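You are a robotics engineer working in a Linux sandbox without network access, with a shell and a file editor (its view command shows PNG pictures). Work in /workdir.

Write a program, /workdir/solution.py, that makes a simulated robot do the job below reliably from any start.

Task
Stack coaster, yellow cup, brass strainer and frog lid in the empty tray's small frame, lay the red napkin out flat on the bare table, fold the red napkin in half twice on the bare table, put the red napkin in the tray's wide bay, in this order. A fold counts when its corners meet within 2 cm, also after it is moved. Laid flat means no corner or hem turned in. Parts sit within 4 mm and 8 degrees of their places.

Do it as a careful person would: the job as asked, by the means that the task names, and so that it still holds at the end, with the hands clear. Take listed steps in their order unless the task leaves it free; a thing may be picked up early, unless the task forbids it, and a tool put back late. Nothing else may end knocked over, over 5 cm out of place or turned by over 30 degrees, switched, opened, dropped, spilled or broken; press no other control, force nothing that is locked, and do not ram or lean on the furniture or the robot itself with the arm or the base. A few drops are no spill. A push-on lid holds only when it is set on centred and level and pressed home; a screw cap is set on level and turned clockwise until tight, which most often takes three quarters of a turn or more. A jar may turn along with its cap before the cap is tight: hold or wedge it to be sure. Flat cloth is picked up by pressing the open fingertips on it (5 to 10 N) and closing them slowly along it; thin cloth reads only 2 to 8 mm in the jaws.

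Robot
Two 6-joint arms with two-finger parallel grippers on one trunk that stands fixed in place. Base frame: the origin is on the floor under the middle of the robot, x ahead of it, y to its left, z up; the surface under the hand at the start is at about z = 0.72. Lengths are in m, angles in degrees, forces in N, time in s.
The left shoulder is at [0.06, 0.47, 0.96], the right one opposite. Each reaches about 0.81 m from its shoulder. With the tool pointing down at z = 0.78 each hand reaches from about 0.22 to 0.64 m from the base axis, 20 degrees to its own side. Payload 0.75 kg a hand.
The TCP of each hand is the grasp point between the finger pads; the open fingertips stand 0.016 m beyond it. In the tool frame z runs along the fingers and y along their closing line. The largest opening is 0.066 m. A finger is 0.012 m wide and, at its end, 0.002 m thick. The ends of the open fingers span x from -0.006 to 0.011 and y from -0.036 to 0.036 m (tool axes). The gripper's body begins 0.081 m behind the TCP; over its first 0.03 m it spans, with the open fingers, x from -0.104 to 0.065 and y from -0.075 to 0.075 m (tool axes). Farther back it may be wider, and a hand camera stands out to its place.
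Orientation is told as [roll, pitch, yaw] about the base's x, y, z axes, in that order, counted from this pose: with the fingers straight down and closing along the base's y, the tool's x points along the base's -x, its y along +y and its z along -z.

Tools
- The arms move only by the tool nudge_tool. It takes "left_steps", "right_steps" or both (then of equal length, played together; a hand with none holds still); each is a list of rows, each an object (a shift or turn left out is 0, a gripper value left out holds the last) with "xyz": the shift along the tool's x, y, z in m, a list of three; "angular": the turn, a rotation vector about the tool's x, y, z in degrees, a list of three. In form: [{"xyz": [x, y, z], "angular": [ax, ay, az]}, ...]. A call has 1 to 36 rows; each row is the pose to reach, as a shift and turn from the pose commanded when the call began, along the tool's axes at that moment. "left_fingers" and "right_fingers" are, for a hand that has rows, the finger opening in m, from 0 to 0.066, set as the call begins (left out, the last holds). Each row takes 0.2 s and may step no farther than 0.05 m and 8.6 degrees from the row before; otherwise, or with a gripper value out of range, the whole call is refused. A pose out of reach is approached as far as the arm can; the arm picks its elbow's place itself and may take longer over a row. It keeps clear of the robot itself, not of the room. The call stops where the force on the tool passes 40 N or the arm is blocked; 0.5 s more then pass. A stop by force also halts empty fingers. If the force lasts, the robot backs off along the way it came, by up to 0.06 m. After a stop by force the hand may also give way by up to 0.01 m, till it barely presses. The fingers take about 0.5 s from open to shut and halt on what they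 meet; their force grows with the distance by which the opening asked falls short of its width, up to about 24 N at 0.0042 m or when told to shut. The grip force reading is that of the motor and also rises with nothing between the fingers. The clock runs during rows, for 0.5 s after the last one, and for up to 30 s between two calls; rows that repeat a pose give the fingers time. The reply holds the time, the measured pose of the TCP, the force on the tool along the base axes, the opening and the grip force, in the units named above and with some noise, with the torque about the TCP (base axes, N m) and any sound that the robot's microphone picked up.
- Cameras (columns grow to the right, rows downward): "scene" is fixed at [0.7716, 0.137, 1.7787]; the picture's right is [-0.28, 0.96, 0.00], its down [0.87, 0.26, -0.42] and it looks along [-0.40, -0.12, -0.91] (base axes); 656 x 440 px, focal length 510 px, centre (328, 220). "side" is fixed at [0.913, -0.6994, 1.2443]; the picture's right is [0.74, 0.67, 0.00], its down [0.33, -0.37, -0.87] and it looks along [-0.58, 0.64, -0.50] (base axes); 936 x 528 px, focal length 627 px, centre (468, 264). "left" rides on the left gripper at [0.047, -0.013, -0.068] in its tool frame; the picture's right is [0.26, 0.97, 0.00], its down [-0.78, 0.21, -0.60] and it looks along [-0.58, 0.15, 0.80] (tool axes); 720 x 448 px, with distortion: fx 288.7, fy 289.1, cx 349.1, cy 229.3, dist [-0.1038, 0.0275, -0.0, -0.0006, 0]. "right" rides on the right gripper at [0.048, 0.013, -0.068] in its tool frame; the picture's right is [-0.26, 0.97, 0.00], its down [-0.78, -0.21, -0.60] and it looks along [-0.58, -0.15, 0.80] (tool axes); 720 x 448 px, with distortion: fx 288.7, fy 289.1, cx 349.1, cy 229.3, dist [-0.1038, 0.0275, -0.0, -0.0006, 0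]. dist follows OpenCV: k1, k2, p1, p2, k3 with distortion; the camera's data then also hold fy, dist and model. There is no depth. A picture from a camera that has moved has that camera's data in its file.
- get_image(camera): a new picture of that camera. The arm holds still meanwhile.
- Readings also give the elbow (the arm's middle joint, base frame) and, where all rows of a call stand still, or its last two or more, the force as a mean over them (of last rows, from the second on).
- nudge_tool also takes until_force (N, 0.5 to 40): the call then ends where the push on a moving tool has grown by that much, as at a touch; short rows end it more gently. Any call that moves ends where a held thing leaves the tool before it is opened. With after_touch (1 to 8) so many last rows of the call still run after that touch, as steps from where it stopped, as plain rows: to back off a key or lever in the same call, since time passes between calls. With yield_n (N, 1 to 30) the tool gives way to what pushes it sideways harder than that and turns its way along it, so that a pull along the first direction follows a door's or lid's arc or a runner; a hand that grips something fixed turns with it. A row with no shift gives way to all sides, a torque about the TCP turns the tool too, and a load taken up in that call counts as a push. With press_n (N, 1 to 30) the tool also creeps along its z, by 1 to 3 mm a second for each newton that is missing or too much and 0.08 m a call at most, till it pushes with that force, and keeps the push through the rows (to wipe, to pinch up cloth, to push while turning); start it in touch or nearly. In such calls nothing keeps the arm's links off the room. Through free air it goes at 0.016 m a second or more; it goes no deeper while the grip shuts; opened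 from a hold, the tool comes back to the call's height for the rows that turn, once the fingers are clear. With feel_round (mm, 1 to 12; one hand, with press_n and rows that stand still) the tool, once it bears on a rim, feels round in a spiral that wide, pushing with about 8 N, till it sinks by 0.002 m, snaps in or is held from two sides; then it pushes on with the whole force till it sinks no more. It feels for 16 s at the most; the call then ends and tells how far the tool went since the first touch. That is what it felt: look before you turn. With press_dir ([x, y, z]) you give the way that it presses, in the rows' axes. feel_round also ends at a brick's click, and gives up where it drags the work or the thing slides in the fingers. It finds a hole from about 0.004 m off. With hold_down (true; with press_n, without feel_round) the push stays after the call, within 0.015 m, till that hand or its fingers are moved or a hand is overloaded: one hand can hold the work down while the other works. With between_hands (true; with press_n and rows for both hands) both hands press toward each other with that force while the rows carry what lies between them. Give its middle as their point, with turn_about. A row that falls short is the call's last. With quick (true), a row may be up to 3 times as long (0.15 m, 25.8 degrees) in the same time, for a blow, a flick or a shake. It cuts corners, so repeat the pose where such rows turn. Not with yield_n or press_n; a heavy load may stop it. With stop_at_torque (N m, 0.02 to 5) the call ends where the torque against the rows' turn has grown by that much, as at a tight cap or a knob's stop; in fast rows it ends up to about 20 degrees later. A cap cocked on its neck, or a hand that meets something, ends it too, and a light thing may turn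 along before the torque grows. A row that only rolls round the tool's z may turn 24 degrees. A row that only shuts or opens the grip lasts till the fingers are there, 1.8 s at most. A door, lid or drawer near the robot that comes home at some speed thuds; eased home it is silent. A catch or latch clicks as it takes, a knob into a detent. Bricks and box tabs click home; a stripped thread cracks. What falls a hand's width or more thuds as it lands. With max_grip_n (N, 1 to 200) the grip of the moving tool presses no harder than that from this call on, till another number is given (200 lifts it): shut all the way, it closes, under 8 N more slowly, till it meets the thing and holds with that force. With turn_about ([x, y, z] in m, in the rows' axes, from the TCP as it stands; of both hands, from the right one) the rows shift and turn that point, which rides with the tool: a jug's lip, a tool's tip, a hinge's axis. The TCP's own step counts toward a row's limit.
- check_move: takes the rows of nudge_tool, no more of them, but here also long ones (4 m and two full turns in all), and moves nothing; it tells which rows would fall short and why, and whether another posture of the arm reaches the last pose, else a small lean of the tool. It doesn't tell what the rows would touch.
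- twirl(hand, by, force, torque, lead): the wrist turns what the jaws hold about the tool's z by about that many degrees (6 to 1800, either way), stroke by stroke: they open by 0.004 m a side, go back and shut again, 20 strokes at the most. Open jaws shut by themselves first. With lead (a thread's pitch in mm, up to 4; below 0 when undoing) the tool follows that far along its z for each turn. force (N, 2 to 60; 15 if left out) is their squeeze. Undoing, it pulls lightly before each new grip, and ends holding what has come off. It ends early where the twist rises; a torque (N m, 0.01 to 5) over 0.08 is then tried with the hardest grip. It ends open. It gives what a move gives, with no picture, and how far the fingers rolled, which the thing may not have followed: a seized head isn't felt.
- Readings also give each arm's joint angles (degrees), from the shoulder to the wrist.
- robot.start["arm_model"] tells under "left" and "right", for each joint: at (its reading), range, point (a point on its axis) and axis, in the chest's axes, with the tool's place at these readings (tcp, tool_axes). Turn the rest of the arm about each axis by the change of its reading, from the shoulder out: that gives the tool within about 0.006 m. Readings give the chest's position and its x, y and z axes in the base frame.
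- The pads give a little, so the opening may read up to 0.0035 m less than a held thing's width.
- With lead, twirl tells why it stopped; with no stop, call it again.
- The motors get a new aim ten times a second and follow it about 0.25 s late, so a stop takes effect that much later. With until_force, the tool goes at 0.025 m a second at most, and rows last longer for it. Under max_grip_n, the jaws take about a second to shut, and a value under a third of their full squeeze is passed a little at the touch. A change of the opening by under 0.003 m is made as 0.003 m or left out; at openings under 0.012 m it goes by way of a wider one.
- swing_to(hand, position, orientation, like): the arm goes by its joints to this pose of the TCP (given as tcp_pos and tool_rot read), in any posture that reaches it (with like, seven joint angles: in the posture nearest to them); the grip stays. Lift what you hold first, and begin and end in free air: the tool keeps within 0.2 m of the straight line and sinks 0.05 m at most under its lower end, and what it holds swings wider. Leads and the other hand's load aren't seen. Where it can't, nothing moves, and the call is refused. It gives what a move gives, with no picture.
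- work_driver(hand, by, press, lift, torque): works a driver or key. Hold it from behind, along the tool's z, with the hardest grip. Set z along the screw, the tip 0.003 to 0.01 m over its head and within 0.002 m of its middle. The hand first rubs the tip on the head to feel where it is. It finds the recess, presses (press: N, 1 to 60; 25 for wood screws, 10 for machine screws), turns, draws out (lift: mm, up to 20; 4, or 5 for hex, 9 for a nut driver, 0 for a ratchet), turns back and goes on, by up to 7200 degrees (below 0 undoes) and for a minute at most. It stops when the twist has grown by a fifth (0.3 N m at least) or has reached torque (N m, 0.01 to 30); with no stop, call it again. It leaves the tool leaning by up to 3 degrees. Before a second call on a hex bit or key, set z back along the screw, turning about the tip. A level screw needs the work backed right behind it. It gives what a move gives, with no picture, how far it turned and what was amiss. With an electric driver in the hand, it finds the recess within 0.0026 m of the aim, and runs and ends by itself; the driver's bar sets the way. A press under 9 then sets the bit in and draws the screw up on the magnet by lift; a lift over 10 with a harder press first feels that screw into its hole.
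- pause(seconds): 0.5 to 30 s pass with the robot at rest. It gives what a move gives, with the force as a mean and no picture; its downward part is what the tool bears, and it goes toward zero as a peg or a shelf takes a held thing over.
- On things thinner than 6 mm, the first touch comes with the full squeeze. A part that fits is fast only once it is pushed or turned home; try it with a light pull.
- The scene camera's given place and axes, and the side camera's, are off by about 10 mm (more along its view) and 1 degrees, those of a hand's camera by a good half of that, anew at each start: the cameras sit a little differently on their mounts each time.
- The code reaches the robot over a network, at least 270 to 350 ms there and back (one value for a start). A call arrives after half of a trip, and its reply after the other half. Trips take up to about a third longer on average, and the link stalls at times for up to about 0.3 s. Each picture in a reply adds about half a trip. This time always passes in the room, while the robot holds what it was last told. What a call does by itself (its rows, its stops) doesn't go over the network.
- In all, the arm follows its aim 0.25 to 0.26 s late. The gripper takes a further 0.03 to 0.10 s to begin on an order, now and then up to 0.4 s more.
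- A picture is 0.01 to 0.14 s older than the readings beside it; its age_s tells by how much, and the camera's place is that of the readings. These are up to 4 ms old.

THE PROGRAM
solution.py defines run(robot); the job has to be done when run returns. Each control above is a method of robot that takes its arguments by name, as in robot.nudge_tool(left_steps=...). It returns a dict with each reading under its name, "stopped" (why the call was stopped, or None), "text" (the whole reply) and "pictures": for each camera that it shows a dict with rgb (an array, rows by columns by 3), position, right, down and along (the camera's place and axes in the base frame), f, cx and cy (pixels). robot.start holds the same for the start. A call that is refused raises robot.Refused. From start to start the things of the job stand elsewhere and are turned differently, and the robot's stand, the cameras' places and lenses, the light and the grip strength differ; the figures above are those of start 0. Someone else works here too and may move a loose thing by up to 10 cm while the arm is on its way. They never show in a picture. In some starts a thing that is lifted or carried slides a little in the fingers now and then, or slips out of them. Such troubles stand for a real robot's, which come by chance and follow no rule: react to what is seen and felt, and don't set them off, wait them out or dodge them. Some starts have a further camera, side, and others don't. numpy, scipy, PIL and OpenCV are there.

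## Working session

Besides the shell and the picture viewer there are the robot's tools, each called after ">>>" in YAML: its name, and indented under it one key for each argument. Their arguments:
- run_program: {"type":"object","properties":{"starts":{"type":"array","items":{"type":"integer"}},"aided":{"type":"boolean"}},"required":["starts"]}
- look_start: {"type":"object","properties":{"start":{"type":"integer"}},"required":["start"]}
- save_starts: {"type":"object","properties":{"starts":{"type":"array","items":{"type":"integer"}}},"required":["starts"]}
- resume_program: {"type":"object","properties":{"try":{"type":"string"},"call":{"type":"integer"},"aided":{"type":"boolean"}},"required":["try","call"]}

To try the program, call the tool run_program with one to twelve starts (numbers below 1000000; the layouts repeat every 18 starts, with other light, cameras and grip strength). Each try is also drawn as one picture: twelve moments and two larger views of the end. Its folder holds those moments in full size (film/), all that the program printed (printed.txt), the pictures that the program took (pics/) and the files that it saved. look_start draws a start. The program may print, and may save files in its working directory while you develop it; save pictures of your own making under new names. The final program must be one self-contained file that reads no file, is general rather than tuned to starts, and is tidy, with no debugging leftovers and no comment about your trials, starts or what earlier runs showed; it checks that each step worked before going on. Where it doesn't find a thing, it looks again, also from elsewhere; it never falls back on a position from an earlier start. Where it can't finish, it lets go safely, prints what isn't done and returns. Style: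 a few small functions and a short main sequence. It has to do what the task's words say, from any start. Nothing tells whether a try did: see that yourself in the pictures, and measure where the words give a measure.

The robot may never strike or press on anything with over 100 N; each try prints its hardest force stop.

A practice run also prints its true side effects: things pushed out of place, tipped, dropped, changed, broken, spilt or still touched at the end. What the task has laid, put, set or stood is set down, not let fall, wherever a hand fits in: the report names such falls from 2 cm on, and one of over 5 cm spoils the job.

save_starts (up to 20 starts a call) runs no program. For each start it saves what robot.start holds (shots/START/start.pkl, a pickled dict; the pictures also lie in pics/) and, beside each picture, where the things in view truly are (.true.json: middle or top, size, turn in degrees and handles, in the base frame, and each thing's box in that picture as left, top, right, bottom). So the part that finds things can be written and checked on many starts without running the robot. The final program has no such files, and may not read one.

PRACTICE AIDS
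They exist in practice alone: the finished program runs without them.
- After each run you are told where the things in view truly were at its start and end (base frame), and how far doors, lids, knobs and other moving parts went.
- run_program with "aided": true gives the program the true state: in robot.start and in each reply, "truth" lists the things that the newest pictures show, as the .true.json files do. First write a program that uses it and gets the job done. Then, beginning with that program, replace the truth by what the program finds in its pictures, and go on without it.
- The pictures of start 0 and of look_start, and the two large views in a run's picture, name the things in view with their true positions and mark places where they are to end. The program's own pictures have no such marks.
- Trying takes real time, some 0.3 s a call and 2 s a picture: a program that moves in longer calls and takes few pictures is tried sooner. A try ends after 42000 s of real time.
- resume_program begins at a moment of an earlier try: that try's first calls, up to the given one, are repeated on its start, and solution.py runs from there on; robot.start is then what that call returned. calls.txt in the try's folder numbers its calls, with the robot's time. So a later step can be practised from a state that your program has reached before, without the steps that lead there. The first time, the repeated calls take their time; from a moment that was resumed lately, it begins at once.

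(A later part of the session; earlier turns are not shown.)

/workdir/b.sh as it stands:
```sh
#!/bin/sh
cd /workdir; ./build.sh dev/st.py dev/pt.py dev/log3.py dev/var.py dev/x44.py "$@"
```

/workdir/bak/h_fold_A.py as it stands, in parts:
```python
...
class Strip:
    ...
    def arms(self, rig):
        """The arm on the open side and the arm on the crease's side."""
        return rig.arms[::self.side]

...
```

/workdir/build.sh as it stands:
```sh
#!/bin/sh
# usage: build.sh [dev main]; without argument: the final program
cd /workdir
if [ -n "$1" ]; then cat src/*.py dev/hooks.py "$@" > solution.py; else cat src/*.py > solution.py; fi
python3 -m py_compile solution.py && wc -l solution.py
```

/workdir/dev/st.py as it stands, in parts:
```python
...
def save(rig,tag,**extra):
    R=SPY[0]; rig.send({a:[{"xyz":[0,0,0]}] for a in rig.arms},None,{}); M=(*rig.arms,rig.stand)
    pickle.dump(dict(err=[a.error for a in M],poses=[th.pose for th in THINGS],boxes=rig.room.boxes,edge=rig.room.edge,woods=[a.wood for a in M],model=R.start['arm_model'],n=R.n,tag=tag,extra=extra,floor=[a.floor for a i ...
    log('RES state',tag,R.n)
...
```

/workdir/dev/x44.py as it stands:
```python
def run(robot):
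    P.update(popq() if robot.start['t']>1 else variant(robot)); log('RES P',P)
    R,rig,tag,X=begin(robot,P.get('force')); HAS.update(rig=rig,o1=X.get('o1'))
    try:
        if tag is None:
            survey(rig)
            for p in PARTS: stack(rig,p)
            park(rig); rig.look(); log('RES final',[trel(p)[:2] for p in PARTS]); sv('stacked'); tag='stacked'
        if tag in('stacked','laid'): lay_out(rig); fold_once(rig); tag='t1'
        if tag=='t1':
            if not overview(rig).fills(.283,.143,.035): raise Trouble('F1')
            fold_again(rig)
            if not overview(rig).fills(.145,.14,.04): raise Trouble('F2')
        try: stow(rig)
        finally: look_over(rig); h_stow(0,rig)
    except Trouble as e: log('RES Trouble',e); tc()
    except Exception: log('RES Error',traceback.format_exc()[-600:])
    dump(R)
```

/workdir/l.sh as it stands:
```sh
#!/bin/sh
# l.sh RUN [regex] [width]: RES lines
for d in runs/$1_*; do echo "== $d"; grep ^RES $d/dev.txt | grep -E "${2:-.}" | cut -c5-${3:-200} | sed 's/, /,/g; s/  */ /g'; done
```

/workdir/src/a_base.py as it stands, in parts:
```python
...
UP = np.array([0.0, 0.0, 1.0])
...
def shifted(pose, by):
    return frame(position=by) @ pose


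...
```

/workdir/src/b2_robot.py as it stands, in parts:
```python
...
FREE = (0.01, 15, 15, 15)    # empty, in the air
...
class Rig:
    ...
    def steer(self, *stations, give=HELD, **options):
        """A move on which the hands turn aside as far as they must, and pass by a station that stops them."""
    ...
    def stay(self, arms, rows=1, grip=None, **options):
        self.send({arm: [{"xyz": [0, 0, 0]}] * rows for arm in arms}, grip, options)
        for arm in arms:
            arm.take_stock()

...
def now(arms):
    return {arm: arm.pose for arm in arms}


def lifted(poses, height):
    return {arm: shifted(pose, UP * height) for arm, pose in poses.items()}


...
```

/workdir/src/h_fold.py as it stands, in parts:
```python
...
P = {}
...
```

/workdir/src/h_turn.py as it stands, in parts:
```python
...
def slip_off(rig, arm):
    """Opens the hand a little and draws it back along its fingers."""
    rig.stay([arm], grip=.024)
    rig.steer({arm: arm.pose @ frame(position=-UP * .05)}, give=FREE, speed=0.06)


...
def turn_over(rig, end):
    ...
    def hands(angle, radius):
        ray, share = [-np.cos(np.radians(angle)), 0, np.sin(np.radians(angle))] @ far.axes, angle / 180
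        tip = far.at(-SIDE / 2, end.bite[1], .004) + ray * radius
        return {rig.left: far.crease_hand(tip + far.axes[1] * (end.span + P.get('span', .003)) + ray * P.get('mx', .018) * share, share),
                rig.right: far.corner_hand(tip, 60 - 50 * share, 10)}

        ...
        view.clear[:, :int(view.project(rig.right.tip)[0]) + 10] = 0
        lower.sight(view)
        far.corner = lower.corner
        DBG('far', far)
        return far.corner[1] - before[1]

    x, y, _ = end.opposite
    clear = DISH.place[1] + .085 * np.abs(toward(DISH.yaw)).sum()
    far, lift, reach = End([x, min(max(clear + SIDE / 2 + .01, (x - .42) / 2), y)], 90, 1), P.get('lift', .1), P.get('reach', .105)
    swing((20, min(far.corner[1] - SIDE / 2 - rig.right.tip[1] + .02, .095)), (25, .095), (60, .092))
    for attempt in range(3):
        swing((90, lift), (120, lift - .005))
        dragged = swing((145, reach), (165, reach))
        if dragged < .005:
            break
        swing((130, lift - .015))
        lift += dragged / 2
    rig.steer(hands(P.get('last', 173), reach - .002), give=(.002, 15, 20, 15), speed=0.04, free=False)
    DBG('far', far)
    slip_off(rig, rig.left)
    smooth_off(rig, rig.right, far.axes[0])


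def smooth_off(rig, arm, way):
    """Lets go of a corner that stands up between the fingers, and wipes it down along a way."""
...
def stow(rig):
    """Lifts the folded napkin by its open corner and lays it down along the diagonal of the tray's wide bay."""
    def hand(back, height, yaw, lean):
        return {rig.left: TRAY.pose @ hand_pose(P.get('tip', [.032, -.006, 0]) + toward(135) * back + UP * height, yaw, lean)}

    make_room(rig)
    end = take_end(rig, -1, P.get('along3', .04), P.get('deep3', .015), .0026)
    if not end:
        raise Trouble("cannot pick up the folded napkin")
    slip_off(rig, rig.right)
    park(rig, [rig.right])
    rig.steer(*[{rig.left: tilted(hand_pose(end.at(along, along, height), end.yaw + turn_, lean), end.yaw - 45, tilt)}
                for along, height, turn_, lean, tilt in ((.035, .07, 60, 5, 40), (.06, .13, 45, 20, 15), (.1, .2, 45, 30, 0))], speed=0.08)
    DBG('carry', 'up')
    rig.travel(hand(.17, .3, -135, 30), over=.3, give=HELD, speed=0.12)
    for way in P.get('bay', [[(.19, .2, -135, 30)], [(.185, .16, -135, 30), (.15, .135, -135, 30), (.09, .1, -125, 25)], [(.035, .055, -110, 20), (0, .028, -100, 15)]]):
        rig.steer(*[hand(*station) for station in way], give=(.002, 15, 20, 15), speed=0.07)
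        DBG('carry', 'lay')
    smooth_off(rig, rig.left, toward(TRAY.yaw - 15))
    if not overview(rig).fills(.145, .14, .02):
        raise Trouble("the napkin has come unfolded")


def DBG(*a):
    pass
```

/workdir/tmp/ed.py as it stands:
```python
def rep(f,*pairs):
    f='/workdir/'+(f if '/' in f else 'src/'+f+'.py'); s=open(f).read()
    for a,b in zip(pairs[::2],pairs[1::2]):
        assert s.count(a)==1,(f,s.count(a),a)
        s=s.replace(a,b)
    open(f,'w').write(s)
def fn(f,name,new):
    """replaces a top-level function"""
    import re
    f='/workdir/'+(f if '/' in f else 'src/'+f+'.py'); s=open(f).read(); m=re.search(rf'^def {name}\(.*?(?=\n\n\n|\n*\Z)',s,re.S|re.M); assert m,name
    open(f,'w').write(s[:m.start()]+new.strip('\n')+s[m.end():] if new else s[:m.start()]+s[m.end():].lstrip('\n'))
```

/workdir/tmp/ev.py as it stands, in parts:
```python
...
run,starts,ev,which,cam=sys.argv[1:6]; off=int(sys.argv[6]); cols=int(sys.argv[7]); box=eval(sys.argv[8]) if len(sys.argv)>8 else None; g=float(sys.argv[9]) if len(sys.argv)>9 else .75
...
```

View /workdir/tmp/v.png

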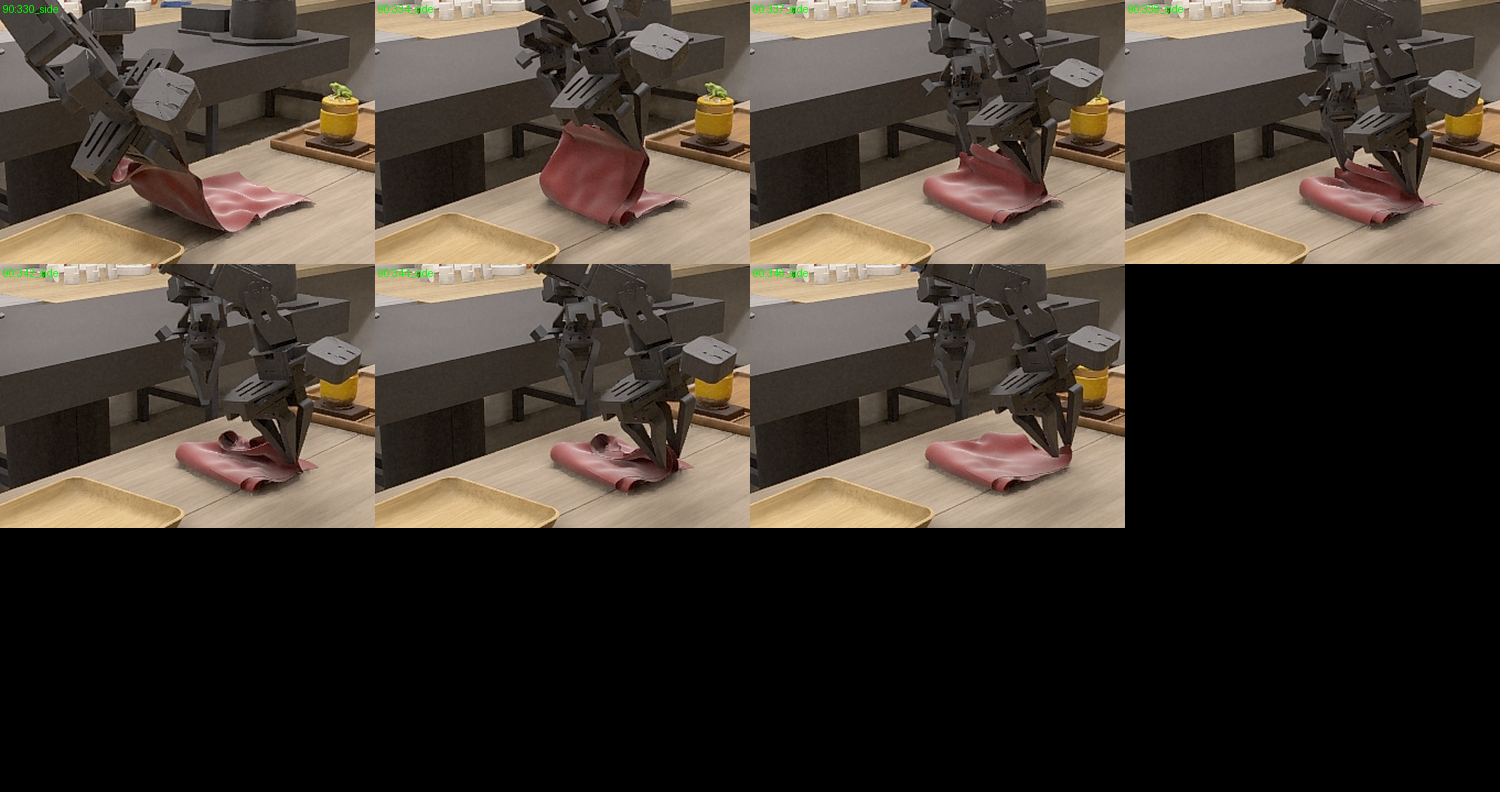

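```bash
cd /workdir
for d in runs/131_* runs/160_* runs/167_* runs/203_*; do echo -n "${d#runs/}: "; grep -E "^RES +(close|spread|laid)" $d/dev.txt | sed -E "s/RES +close \[(.*)\]$/\1/; s/\('(.)', ([0-9]), \[[^]]*\], -?[0-9]+\),? ?/\1\2/g; s/RES +spread \(array\(\[([^]]*)\]\), array\(\[([^]]*)\]\)\) \(([0-9.]+).*/[\1|\2]/; s/RES laid.*\] (\[[^]]*\]) \(([0-9.]+).*/LAID\1\2/; s/\.,//g; s/\.//g; s/, /,/g" | head -8 | tr '\n' ' ' | cut -c1-170; echo; done
```

```text
131_start36: r2 l1 [261 266 262 273|382 369] LAID[384 365]089 l1r2 

131_start37: r2 l1 [269 265 262 276|387 371] LAID[388 371]094 l1r2 

131_start38: r2 l1 [260 263 257 274|379 367] LAID[383 378]094 l1r2 

131_start39: r1 r1 r1 l0 [251 255 272 256|367 364] LAID[375 373]094 l0r1 

131_start40: r2 l1 [262 235 258 270|377 346] [263 241 258 270|378 350] [264 242 259 271|380 352] r2 l1 [240 248 214 265|358 325] 

131_start41: r2 r1 l0 [256 276 272 253|373 374] LAID[382 376]093 l0r1 

131_start42: r2 l1 [268 263 253 276|387 361] LAID[390 371]091 l1r2 

131_start45: 
131_start47: RES  close None RES  close None RES  close None RES  close None 

131_start48: r1 l0 [252 274 216  52|168 247] [255 266 227  58|173 253] [258 270 229  54|180 254] r1 l3 [264 255 217  36|186 262] 

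131_start52: r2 r1 l0 [261 263 276 264|379 373] LAID[385 376]095 l0r1 

131_start53: r2 l1 [262 269 265 276|384 374] LAID[385 370]089 l1r2 

160_start54: r2 l1 [259 260 261 268|380 360] LAID[1,16,4,7]092 

160_start55: r2 l1 [265 259 262 274|385 364] LAID[5,9,7,5]093 

160_start56: r2 r2 

160_start57: r1 r1 l0 [252 267 275 257|369 374] LAID[19,1,1,3]094 

160_start58: r2 r1 l0 [258 265 276 266|384 370] LAID[6,1,3,2]092 

160_start59: r2 r1 l0 [254 267 274 255|367 374] LAID[22,1,6,2]093 

160_start60: r2 r1 l0 [254 270 276 267|381 374] LAID[13,11,3,1]097 

160_start61: r2 r1 l0 [257 265 274 258|377 368] LAID[15,1,7,2]091 

160_start62: r2 r1 l0 [254 266 277 248|366 373] LAID[19,1,5,4]093 

160_start63: r2 l1 r1 l0 [255 265 272 266|383 366] LAID[10,1,2,10]095 

160_start64: 
160_start65: r1 l0 [246  68 263 259|313 233] [249  71 257 269|319 233] [249  71 266 270|319 237] r2 r3 

167_start66: 
167_start67: r1 l0 [260 116 273 262|326 310] [263 141 276 263|346 314] [262 143 276 263|346 316] r1 l0 [258 235 276 262|375 353] 

167_start68: r2 l0 [216 237 253 252|265  36] [229 239 258 260|265  31] [228 240 259 259|262  31] r2 l0 [229 245 260 253|270  24] 

167_start69: r1 l0 [259 116 273 267|331 306] [259 129 271 267|337 308] [259 129 271 267|337 308] r1 l0 [258  87 272 265|317 292] 

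167_start70: r2 l1 r1 l0 [259 262 275 263|380 368] LAID[9,11,7,4]093 r1 l0 

167_start71: r2 l1 [265 261 249 271|382 357] [266 261 263 272|387 364] LAID[1,8,4,5]093 r3 l1 [178  63 216 130|126 241] 

167_start72: r2 l1 [266 255 255 257|382 348] r2 l1 [264 259 249 260|383 345] [263 260 250 260|385 344] [263 261 250 259|385 345] 

167_start73: r2 l1 [275 259 221 263|376 341] [276 260 221 274|380 347] [276 262 227 275|381 352] r2 l1 [251 259 248 269|376 351] 

167_start74: r2 l1 r1 l0 r2 l3 r3 

167_start75: r1 r2 r2 l3 [207 239 171 171|277 276] [207 257 200 176|303 285] [228 267 201 141|254 322] r1 

167_start76: r1 l0 [257 268 276 264|382 371] LAID[11,5,1,3]094 r0 r1 l2 [256 230 113 139| 35 262] 

167_start77: r2 l1 [250 254 261 273|376 358] [264 257 260 275|380 367] LAID[4,6,3,5]093 

203_start79: r2 l1 [261 262 256 273|381 364] [261 263 257 276|381 367] [262 264 257 276|380 368] LAID[9,19,6,4]092 

203_start80: r2 r1 l0 [264 268 277 263|381 378] LAID[9,1,7,2]094 

203_start81: r2 r1 l0 r1 l0 [243 247 272 224|364 333] [243 246 278 247|366 350] r2 

203_start82: r2 l1 [251 260 268 270|382 359] [252 262 268 272|385 360] [251 261 268 273|384 360] LAID[3,8,4,5]093 

203_start83: r1 r1 r1 RES  close None r1 

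203_start84: r1 r1 r1 r1 

203_start85: 
203_start86: r2 l1 [271 267 263 275|388 373] LAID[3,2,2,4]095 

203_start87: 
203_start88: r2 r1 l0 [255 262 273 251|368 368] LAID[19,1,7,3]093 

203_start89: r2 r2 l1 [268 258 221 238|367 326] [269 257 244 273|371 366] [269 259 245 273|372 368] r3 LAID[3,1,27,5]094 

203_start93: 
```

```bash
cd /workdir; for s in 204_start107 203_start89 203_start79 203_start82 203_start86; do ls runs/$s/pics | grep -c side; done; python3 - <<'E'
import subprocess
from PIL import Image
ims=[]
for r,s,box in (('204','107','(250,170,700,420)'),('203','89','(250,170,700,420)'),('203','79','(250,170,700,420)'),('203','82','(250,170,700,420)')):
    subprocess.run(['python3','tmp/ev.py',r,s,'(heap|sweep|spread)','2 3 4','side','0','3',box,'.7']); ims.append(Image.open('tmp/v.png').copy())
W=Image.new('RGB',(1500,sum(i.size[1] for i in ims))); y=0
for i in ims: W.paste(i,(0,y)); y+=i.size[1]
W.save('tmp/v.png')
E
```

```text
44
20
54
28
68
```

View /workdir/tmp/v.png

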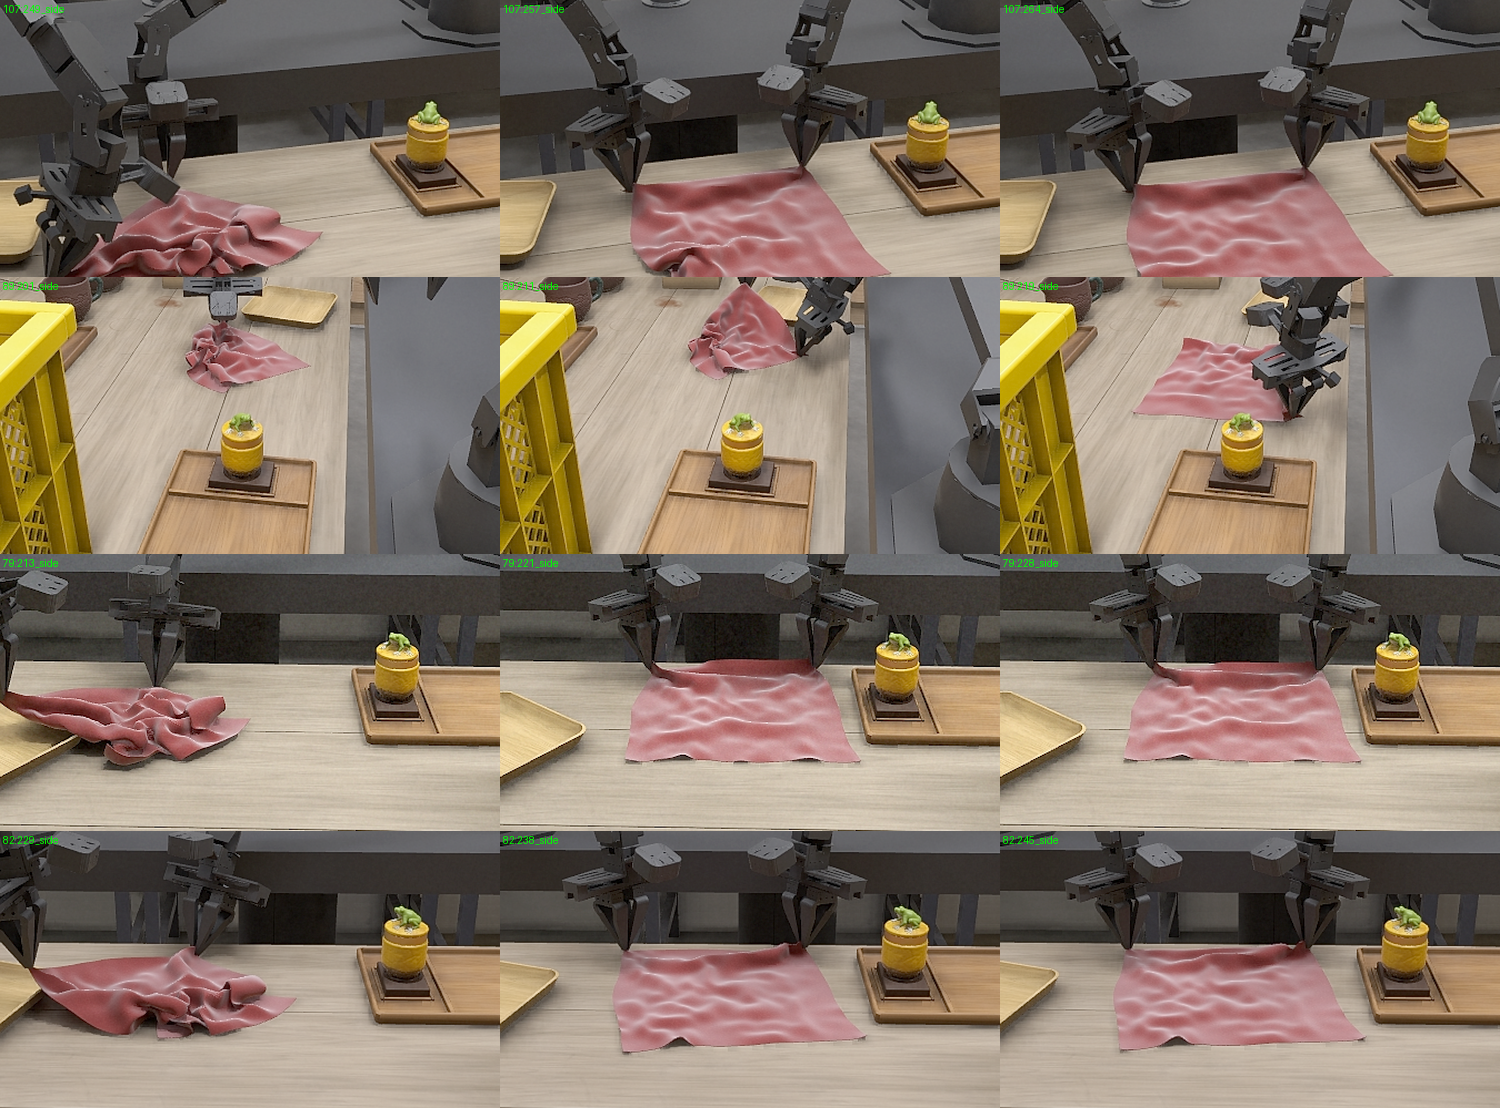

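```bash
cd /workdir/tmp; python3 - <<'E'
from ed import *
rep('h_turn',"ray * P.get('mx', .018) * share","ray * (.008 + .02 * share)","P.get('lift', .1), P.get('reach', .105)","P.get('lift', .084), P.get('reach', .085)",
"+ .02, .095)), (25, .095), (60, .092))","+ .02, .09)), (25, .09), (60, .08))","P.get('last', 173)","P.get('last', 171)",
"""    slip_off(rig, rig.left)
    smooth_off(rig, rig.right, far.axes[0])""","""    smooth_off(rig, rig.arms, far.axes[0])""","smooth_off(rig, rig.left, toward","smooth_off(rig, [rig.left], toward")
fn('h_turn','smooth_off','''def smooth_off(rig, arms, way):
    """Lets go of corners that stand up between the fingers, and wipes them down along a way."""
    rig.stay(arms, grip=P.get('op', .026))
    DBG('off', arms[-1])
    rig.steer({arm: shifted(arm.pose, way * P.get('wipe', .045) + UP * .004) for arm in arms}, give=(.002, 15, 20, 15), speed=0.04)
    DBG('off', arms[-1])
    rig.steer(lifted(now(arms), .07), give=FREE)
''')
E
cd ..; ./b.sh; echo "dict(stop='t2')
dict(stop='t2')" > dev/q.txt
```

```text
2137 solution.py
```

>>> resume_program:
  try: "runs/203_start86"
  call: 228
  aided: true

```text
start 86: the program ran to its end; ended at 546 s after 52 calls; force stops 1, the hardest at 42 N; side effects: none; picture: runs/206_start86/film.png
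truly, at the start (base frame, m): wooden coaster middle [0.545, 0.385, 0.728], turned -138.0 degrees; yellow guest cup middle [0.568, 0.152, 0.745], turned 175.0 degrees; brass strainer middle [0.452, 0.167, 0.736], turned -127.0 degrees; frog lid middle [0.362, 0.115, 0.737], turned -78.0 degrees; red napkin middle [0.384, -0.202, 0.738], its own corners [[0.315, -0.122, 0.749], [0.299, -0.259, 0.748], [0.456, -0.283, 0.725], [0.464, -0.133, 0.73]], 31% lying open; bare table top [0.493, 0.14, 0.72], turned -90.0 degrees; tray's wide bay top [0.385, 0.464, 0.726], turned -90.0 degrees; bamboo dish middle [0.387, -0.203, 0.731], turned -94.0 degrees; guest tray middle [0.385, 0.42, 0.728], turned -90.0 degrees; spare wooden slat middle [0.692, 0.485, 0.886], turned -90.0 degrees
truly, at the end (base frame, m): wooden coaster middle [0.385, 0.323, 0.734], turned -90.0 degrees; yellow guest cup middle [0.385, 0.322, 0.765], turned -133.0 degrees; brass strainer middle [0.385, 0.322, 0.784], turned -115.0 degrees; frog lid middle [0.385, 0.322, 0.811], turned -47.0 degrees; red napkin middle [0.416, -0.006, 0.725], its own corners [[0.489, 0.057, 0.722], [0.485, 0.049, 0.721], [0.49, 0.047, 0.725], [0.488, 0.052, 0.723]], 27% lying open; bare table top [0.493, 0.14, 0.72], turned -90.0 degrees; tray's wide bay top [0.385, 0.461, 0.726], turned -90.0 degrees; bamboo dish middle [0.389, -0.236, 0.731], turned -87.0 degrees; guest tray middle [0.385, 0.417, 0.728], turned -90.0 degrees
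truly, parts that move: tea scale tare button slides from 0 (shut) to 2 (open) mm: -0 at the start, -0 to -0 on the way, -0 at the end
```

```bash
cd /workdir; ./l.sh 206 'end|pinched|taken|sight|far|off|F2|Tr|Err' 130;  python3 tmp/ev.py 206 86 '(far|off|F2)' '-8 -7 -6 -5 -4 -3 -2 -1' side 0 4 '(300,130,640,370)' .7
```

```text
== runs/206_start86
end 1 [446,-59] 89 [[276,-6,1],[286,-8,7],[7,-5,9],[0,-3,7]]
 pinched 0.0027 hd-91 t40>-33 [2,107,8] moved [[3,-5,1],[3,-4,1]]
 sight ([0,-9],[[9,2,9],[2,2,7]])
 taken True [0.002,0.002] [[-13,4,-32],[-17,2,-36]] [28,24,92,20]
 sight ([-22,-37],[[8,6,1],[1,1,8]])
 far [492,53] c [[-8,6,1],[-1,1,8],[-210,55,105],[-216,53,105]] tips [[-197,151,80],[-189,61,77]] ['hd-36 t35
 sight ([-3,1],[[8,5,1],[0,2,8]])
 far [491,56] c [[-8,5,1],[0,2,8],[-109,18,104],[-115,15,106]] tips [[-90,117,97],[-99,25,71]] ['hd6 t33>-36'
 sight ([0,0],[[8,5,1],[0,2,8]])
 far [491,56] c [[-8,5,1],[0,2,8],[-56,18,60],[-60,16,63]] tips [[-31,120,37],[-52,25,26]] ['hd42 t32>-36','
 far [491,56] c [[-8,5,1],[0,2,9],[-56,18,51],[-60,16,55]] tips [[-25,119,23],[-53,24,17]] ['hd47 t32>-33','
 off [488,52] [[-2,-4,1],[2,4,9],[-16,-39,49],[-18,-62,50]] tip [-21,-47,17]
 off [488,52] [[-2,-4,1],[2,4,2],[1,-1,3],[3,-6,5]] tip [-19,-8,18]
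F2 True 3D 10 xy 10 [[-3,-2,1],[1,6,2],[0,1,3],[2,-4,5]]
Trouble stop
```

View /workdir/tmp/v.png

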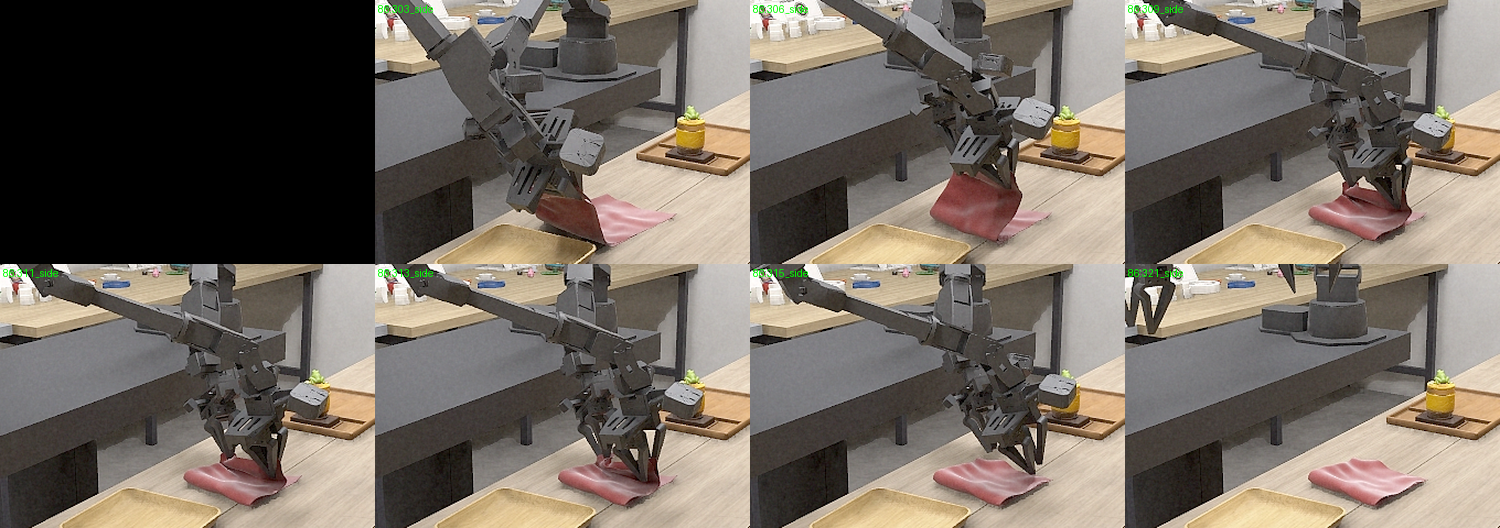

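```bash
cd /workdir; grep -n "force" runs/206_start86/dev.txt | grep -v press | head -3 | cut -c1-300; grep -c "stopped\|passed" runs/203_start86/dev.txt; grep "state t2" runs/206_start86/dev.txt; echo "dict()
dict()" > dev/q.txt
```

```text
66:#258 t=506.8 rt=735 27 {} l:[0.3281, -0.0675, 0.742][19.8, -29.4, -71.4] F[3.5, -10.0, -2.4] w0.0027 r:[0.4354, -0.0463, 0.7442][34.6, -0.9, -4.5] F[-5.7, -4.9, 3.6] w0.002 stopped in row 11 (left hand): the force on the tool passed its limit at 42 N (the readings are from after the stop); the co
98:#270 t=527.1 rt=826 1 {'left_fingers': 0.026, 'right_fingers': 0.026} l:[0.3626, 0.03, 0.756][-32.3, -4.3, 49.9] F[0.7, -1.8, 0.8] w0.026 r:[0.4656, -0.0026, 0.7528][12.7, -7.8, -1.2] F[-1.7, -1.8, 0.3] w0.026  ['left_mean force: [0.16, 0.04, 0.21]', 'right_mean force: [-1.39, -1.82, 0.61]']
120:#279 t=545.0 rt=848 1 {} l:[0.1596, 0.2179, 0.9893][1.7, -0.5, -68.7] F[1.5, -5.7, -0.4] w0.066 r:[0.1588, -0.2238, 0.9904][1.9, 0.0, 71.1] F[2.6, 5.2, 0.7] w0.066  ['left_mean force: [2.33, -5.28, -0.22]', 'right_mean force: [3.0, 5.27, -0.05]']
0
RES state t2 279
```

>>> resume_program:
  try: "runs/203_start82"
  call: 255
  aided: true

```text
start 82: the program ran to its end; ended at 644 s after 83 calls; force stops 0; side effects: none; picture: runs/207_start82/film.png
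truly, at the start (base frame, m): wooden coaster middle [0.609, 0.159, 0.728], turned -112.0 degrees; yellow guest cup middle [0.548, 0.054, 0.745], turned -56.0 degrees; brass strainer middle [0.45, -0.07, 0.736], turned -137.0 degrees; frog lid middle [0.358, -0.062, 0.737], turned 112.0 degrees; red napkin middle [0.438, -0.402, 0.738], its own corners [[0.39, -0.308, 0.749], [0.342, -0.437, 0.748], [0.489, -0.497, 0.725], [0.532, -0.353, 0.73]], 31% lying open; bare table top [0.493, -0.06, 0.72], turned -90.0 degrees; tray's wide bay top [0.385, 0.264, 0.726], turned -90.0 degrees; guest tray middle [0.385, 0.22, 0.728], turned -90.0 degrees; bamboo dish middle [0.441, -0.404, 0.731], turned -108.0 degrees; spare wooden slat middle [0.691, 0.285, 0.886], turned -90.0 degrees
truly, at the end (base frame, m): wooden coaster middle [0.385, 0.127, 0.734], turned -90.0 degrees; yellow guest cup middle [0.385, 0.126, 0.765], turned -90.0 degrees; brass strainer middle [0.383, 0.126, 0.784], turned -164.0 degrees; frog lid middle [0.383, 0.126, 0.811], turned 86.0 degrees; red napkin middle [0.374, -0.091, 0.724], its own corners [[0.442, 0.054, 0.726], [0.439, 0.045, 0.721], [0.444, -0.226, 0.721], [0.42, -0.217, 0.723]], 50% lying open; bare table top [0.493, -0.06, 0.72], turned -90.0 degrees; tray's wide bay top [0.385, 0.264, 0.726], turned -90.0 degrees; guest tray middle [0.385, 0.22, 0.728], turned -90.0 degrees; bamboo dish middle [0.441, -0.404, 0.731], turned -108.0 degrees
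```

```bash
cd /workdir; ./l.sh 207 'end|pinched|taken|far|off|F2|Tr|Err|room|STOW|crease|state' 140;  python3 tmp/ev.py 207 82 '(F2|room|pinched|slide|carry|STOW)' '4 5 6 7 8 9 10 11 12 13 14 15' 'side' 0 4 '(250,100,750,400)' .7
```

```text
== runs/207_start82
end 1 [447,-209] 90 [[271,-6,1],[283,-9,6],[11,-7,10],[-2,-2,1]]
 crease [-23,124]
 pinched 0.0 hd-89 t55>-53 [0,106,21] moved [[3,-3,0],[2,-3,0]]
 taken False [0.0,0.0655] [[-7,6,78],[-2,-11,79]] False
end 1 [436,-211] 87 [[273,-2,1],[285,-5,5],[10,-7,10],[-2,-4,1]]
 crease [-9,128]
 pinched 0.0017 hd-92 t49>-54 [12,108,9] moved [[-5,7,-1],[4,-9,0]]
 taken True [0.0017,0.0017] [[13,4,-26],[-16,-2,-29]] [26,18,105,21]
end 1 [447,-216] 92 [[268,-7,1],[277,-10,6],[7,22,3],[-3,-2,1]]
 crease [-18,124]
 pinched 0.0 hd-84 t58>-52 [-7,104,56] moved [[0,0,0],[0,0,0]]
 taken False [0.0,0.0658] [[23,-5,83],[-1,-14,79]] False
F2 False 3D 280 xy 280 [[3,131,1],[6,140,6],[-16,-131,3],[8,-140,1]]
state t2 334
Trouble F2
```

View /workdir/tmp/v.png

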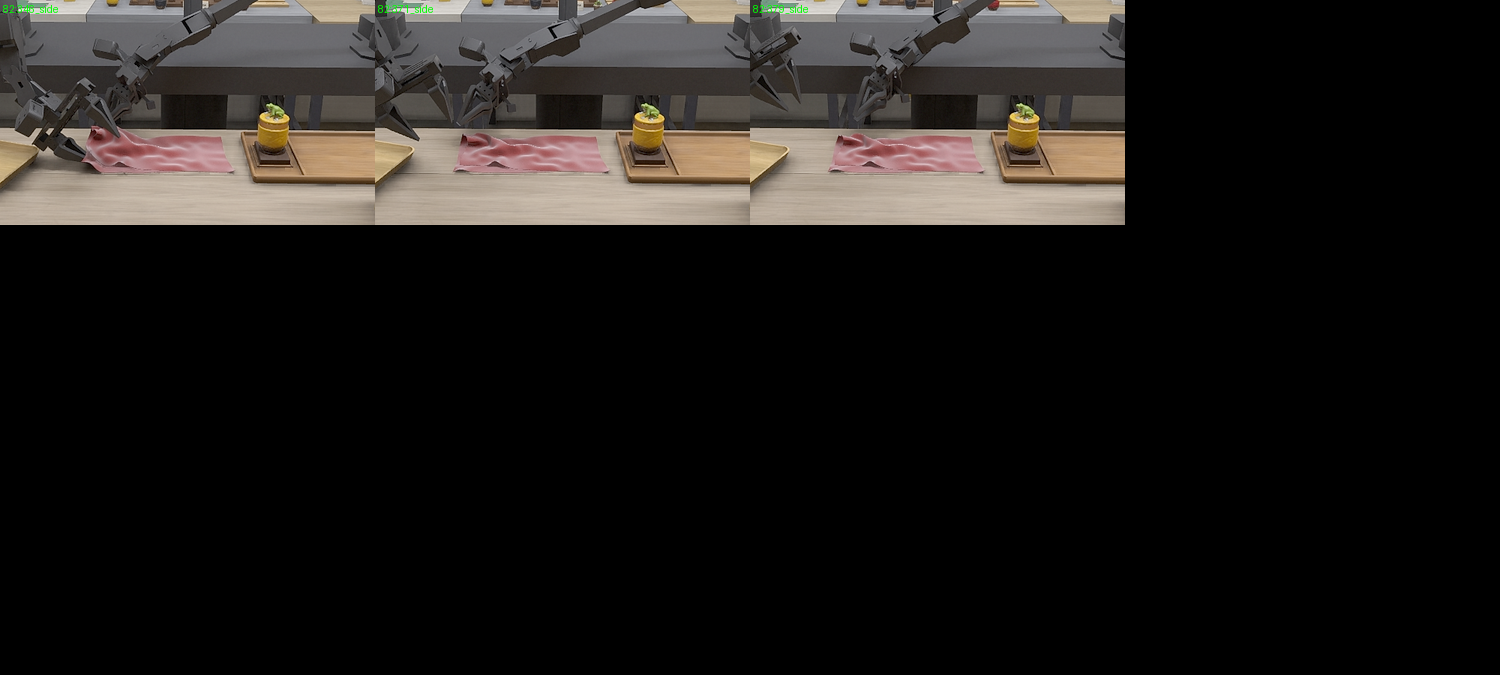

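```bash
cd /workdir; awk '/RES  crease/{f++} f==1||f==3{print} /RES  pinched/{if(f==1||f==3)f+=0.5; if(f==1.5)f=1.0001}' runs/207_start82/dev.txt | grep -E "^#|miss" | head -16 | sed -E "s/'press_dir': \[[^]]*\]//; s/\['left_mean force: (\[[^]]*\]).*/\1/" | cut -c1-200; echo; sed -n 62,72p runs/206_start86/dev.txt | cut -c1-700
```

```text
#262 t=507.6 rt=682 9 {} l:[0.3441, -0.1862, 0.776][41.7, -32.5, -108.2] F[-2.2, 12.0, 5.1] w0.0445  
   miss l [-2.4 -1.  -2.9]
#263 t=508.9 rt=683 2 {} l:[0.3485, -0.1845, 0.7633][42.5, -32.4, -108.9] F[-2.4, 7.8, 4.6] w0.0445  
   miss l [1.  0.5 1.9]
#264 t=510.7 rt=687 4 {} l:[0.3481, -0.1847, 0.749][42.5, -32.1, -108.8] F[-2.8, 11.0, 5.8] w0.0445  
   miss l [ 0.3  0.4 -0.6]
#265 t=511.8 rt=690 1 {} l:[0.356, -0.1846, 0.7531][42.3, -32.6, -108.6] F[-4.0, 10.6, 5.5] w0.0445  
   miss l [0.7 0.4 3.7]
#266 t=513.4 rt=694 3 {'press_n': 5, , 'left_fingers': 0.045} l:[0.357, -0.1854, 0.7474][42.4, -32.8, -108.6] F[-2.3, 10.8, 7.1] w0.0445  [-3.08, 10.12, 6.35]
#267 t=514.9 rt=699 3 {'press_n': 5, , 'left_fingers': 0.027} l:[0.358, -0.186, 0.7479][42.9, -33.2, -108.7] F[-0.2, -2.1, 2.4] w0.0266  [-0.84, 3.61, 4.11]
#268 t=516.4 rt=703 3 {'press_n': 5, , 'left_fingers': 0.016} l:[0.3566, -0.185, 0.7441][43.0, -33.2, -109.1] F[0.9, -4.1, 0.3] w0.0157  [0.69, -4.04, 0.84]
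#269 t=517.9 rt=708 3 {'press_n': 5, , 'left_fingers': 0.0} l:[0.3564, -0.1835, 0.7416][43.0, -33.1, -108.8] F[0.9, -4.6, 0.8] w0.0  [0.67, -2.33, 1.34]
#270 pic {'camera': 'side'}

#256 pic {'camera': 'side'}
#257 pic {'camera': 'right'}
RES  taken True [0.002, 0.002] [[-13, 4, -32], [-17, 2, -36]] [28, 24, 92, 20]
   ease 2.3 ['hd-36 t36>-38', 'hd-0 t43>76']
#258 t=506.8 rt=735 27 {} l:[0.3281, -0.0675, 0.742][19.8, -29.4, -71.4] F[3.5, -10.0, -2.4] w0.0027 r:[0.4354, -0.0463, 0.7442][34.6, -0.9, -4.5] F[-5.7, -4.9, 3.6] w0.002 stopped in row 11 (left hand): the force on the tool passed its limit at 42 N (the readings are from after the stop); the commanded pose is now the measured one ['stopped in row 11 (left hand): the force on the tool passed its limit at 42 N (the readings are from after the stop); the commanded pose is now the measured one']
   miss l [  3.1  84.  -77.9]
   miss r [  2.  107.8 -66. ]
#259 t=512.7 rt=760 25 {} l:[0.3303, -0.1436, 0.8145][-0.5, -36.3, -34.5] F[1.5, -1.4, -5.9] w0.002 r:[0.4342, -0.1483, 0.8141][45.3, -7.1, -7.4] F[0.2, -0.6, -5.7] w0.002  
   miss l [ 4.9  6.3 -5.6]
   miss r [0.3 6.8 3.6]
#260 pic {'camera': 'right'}
```

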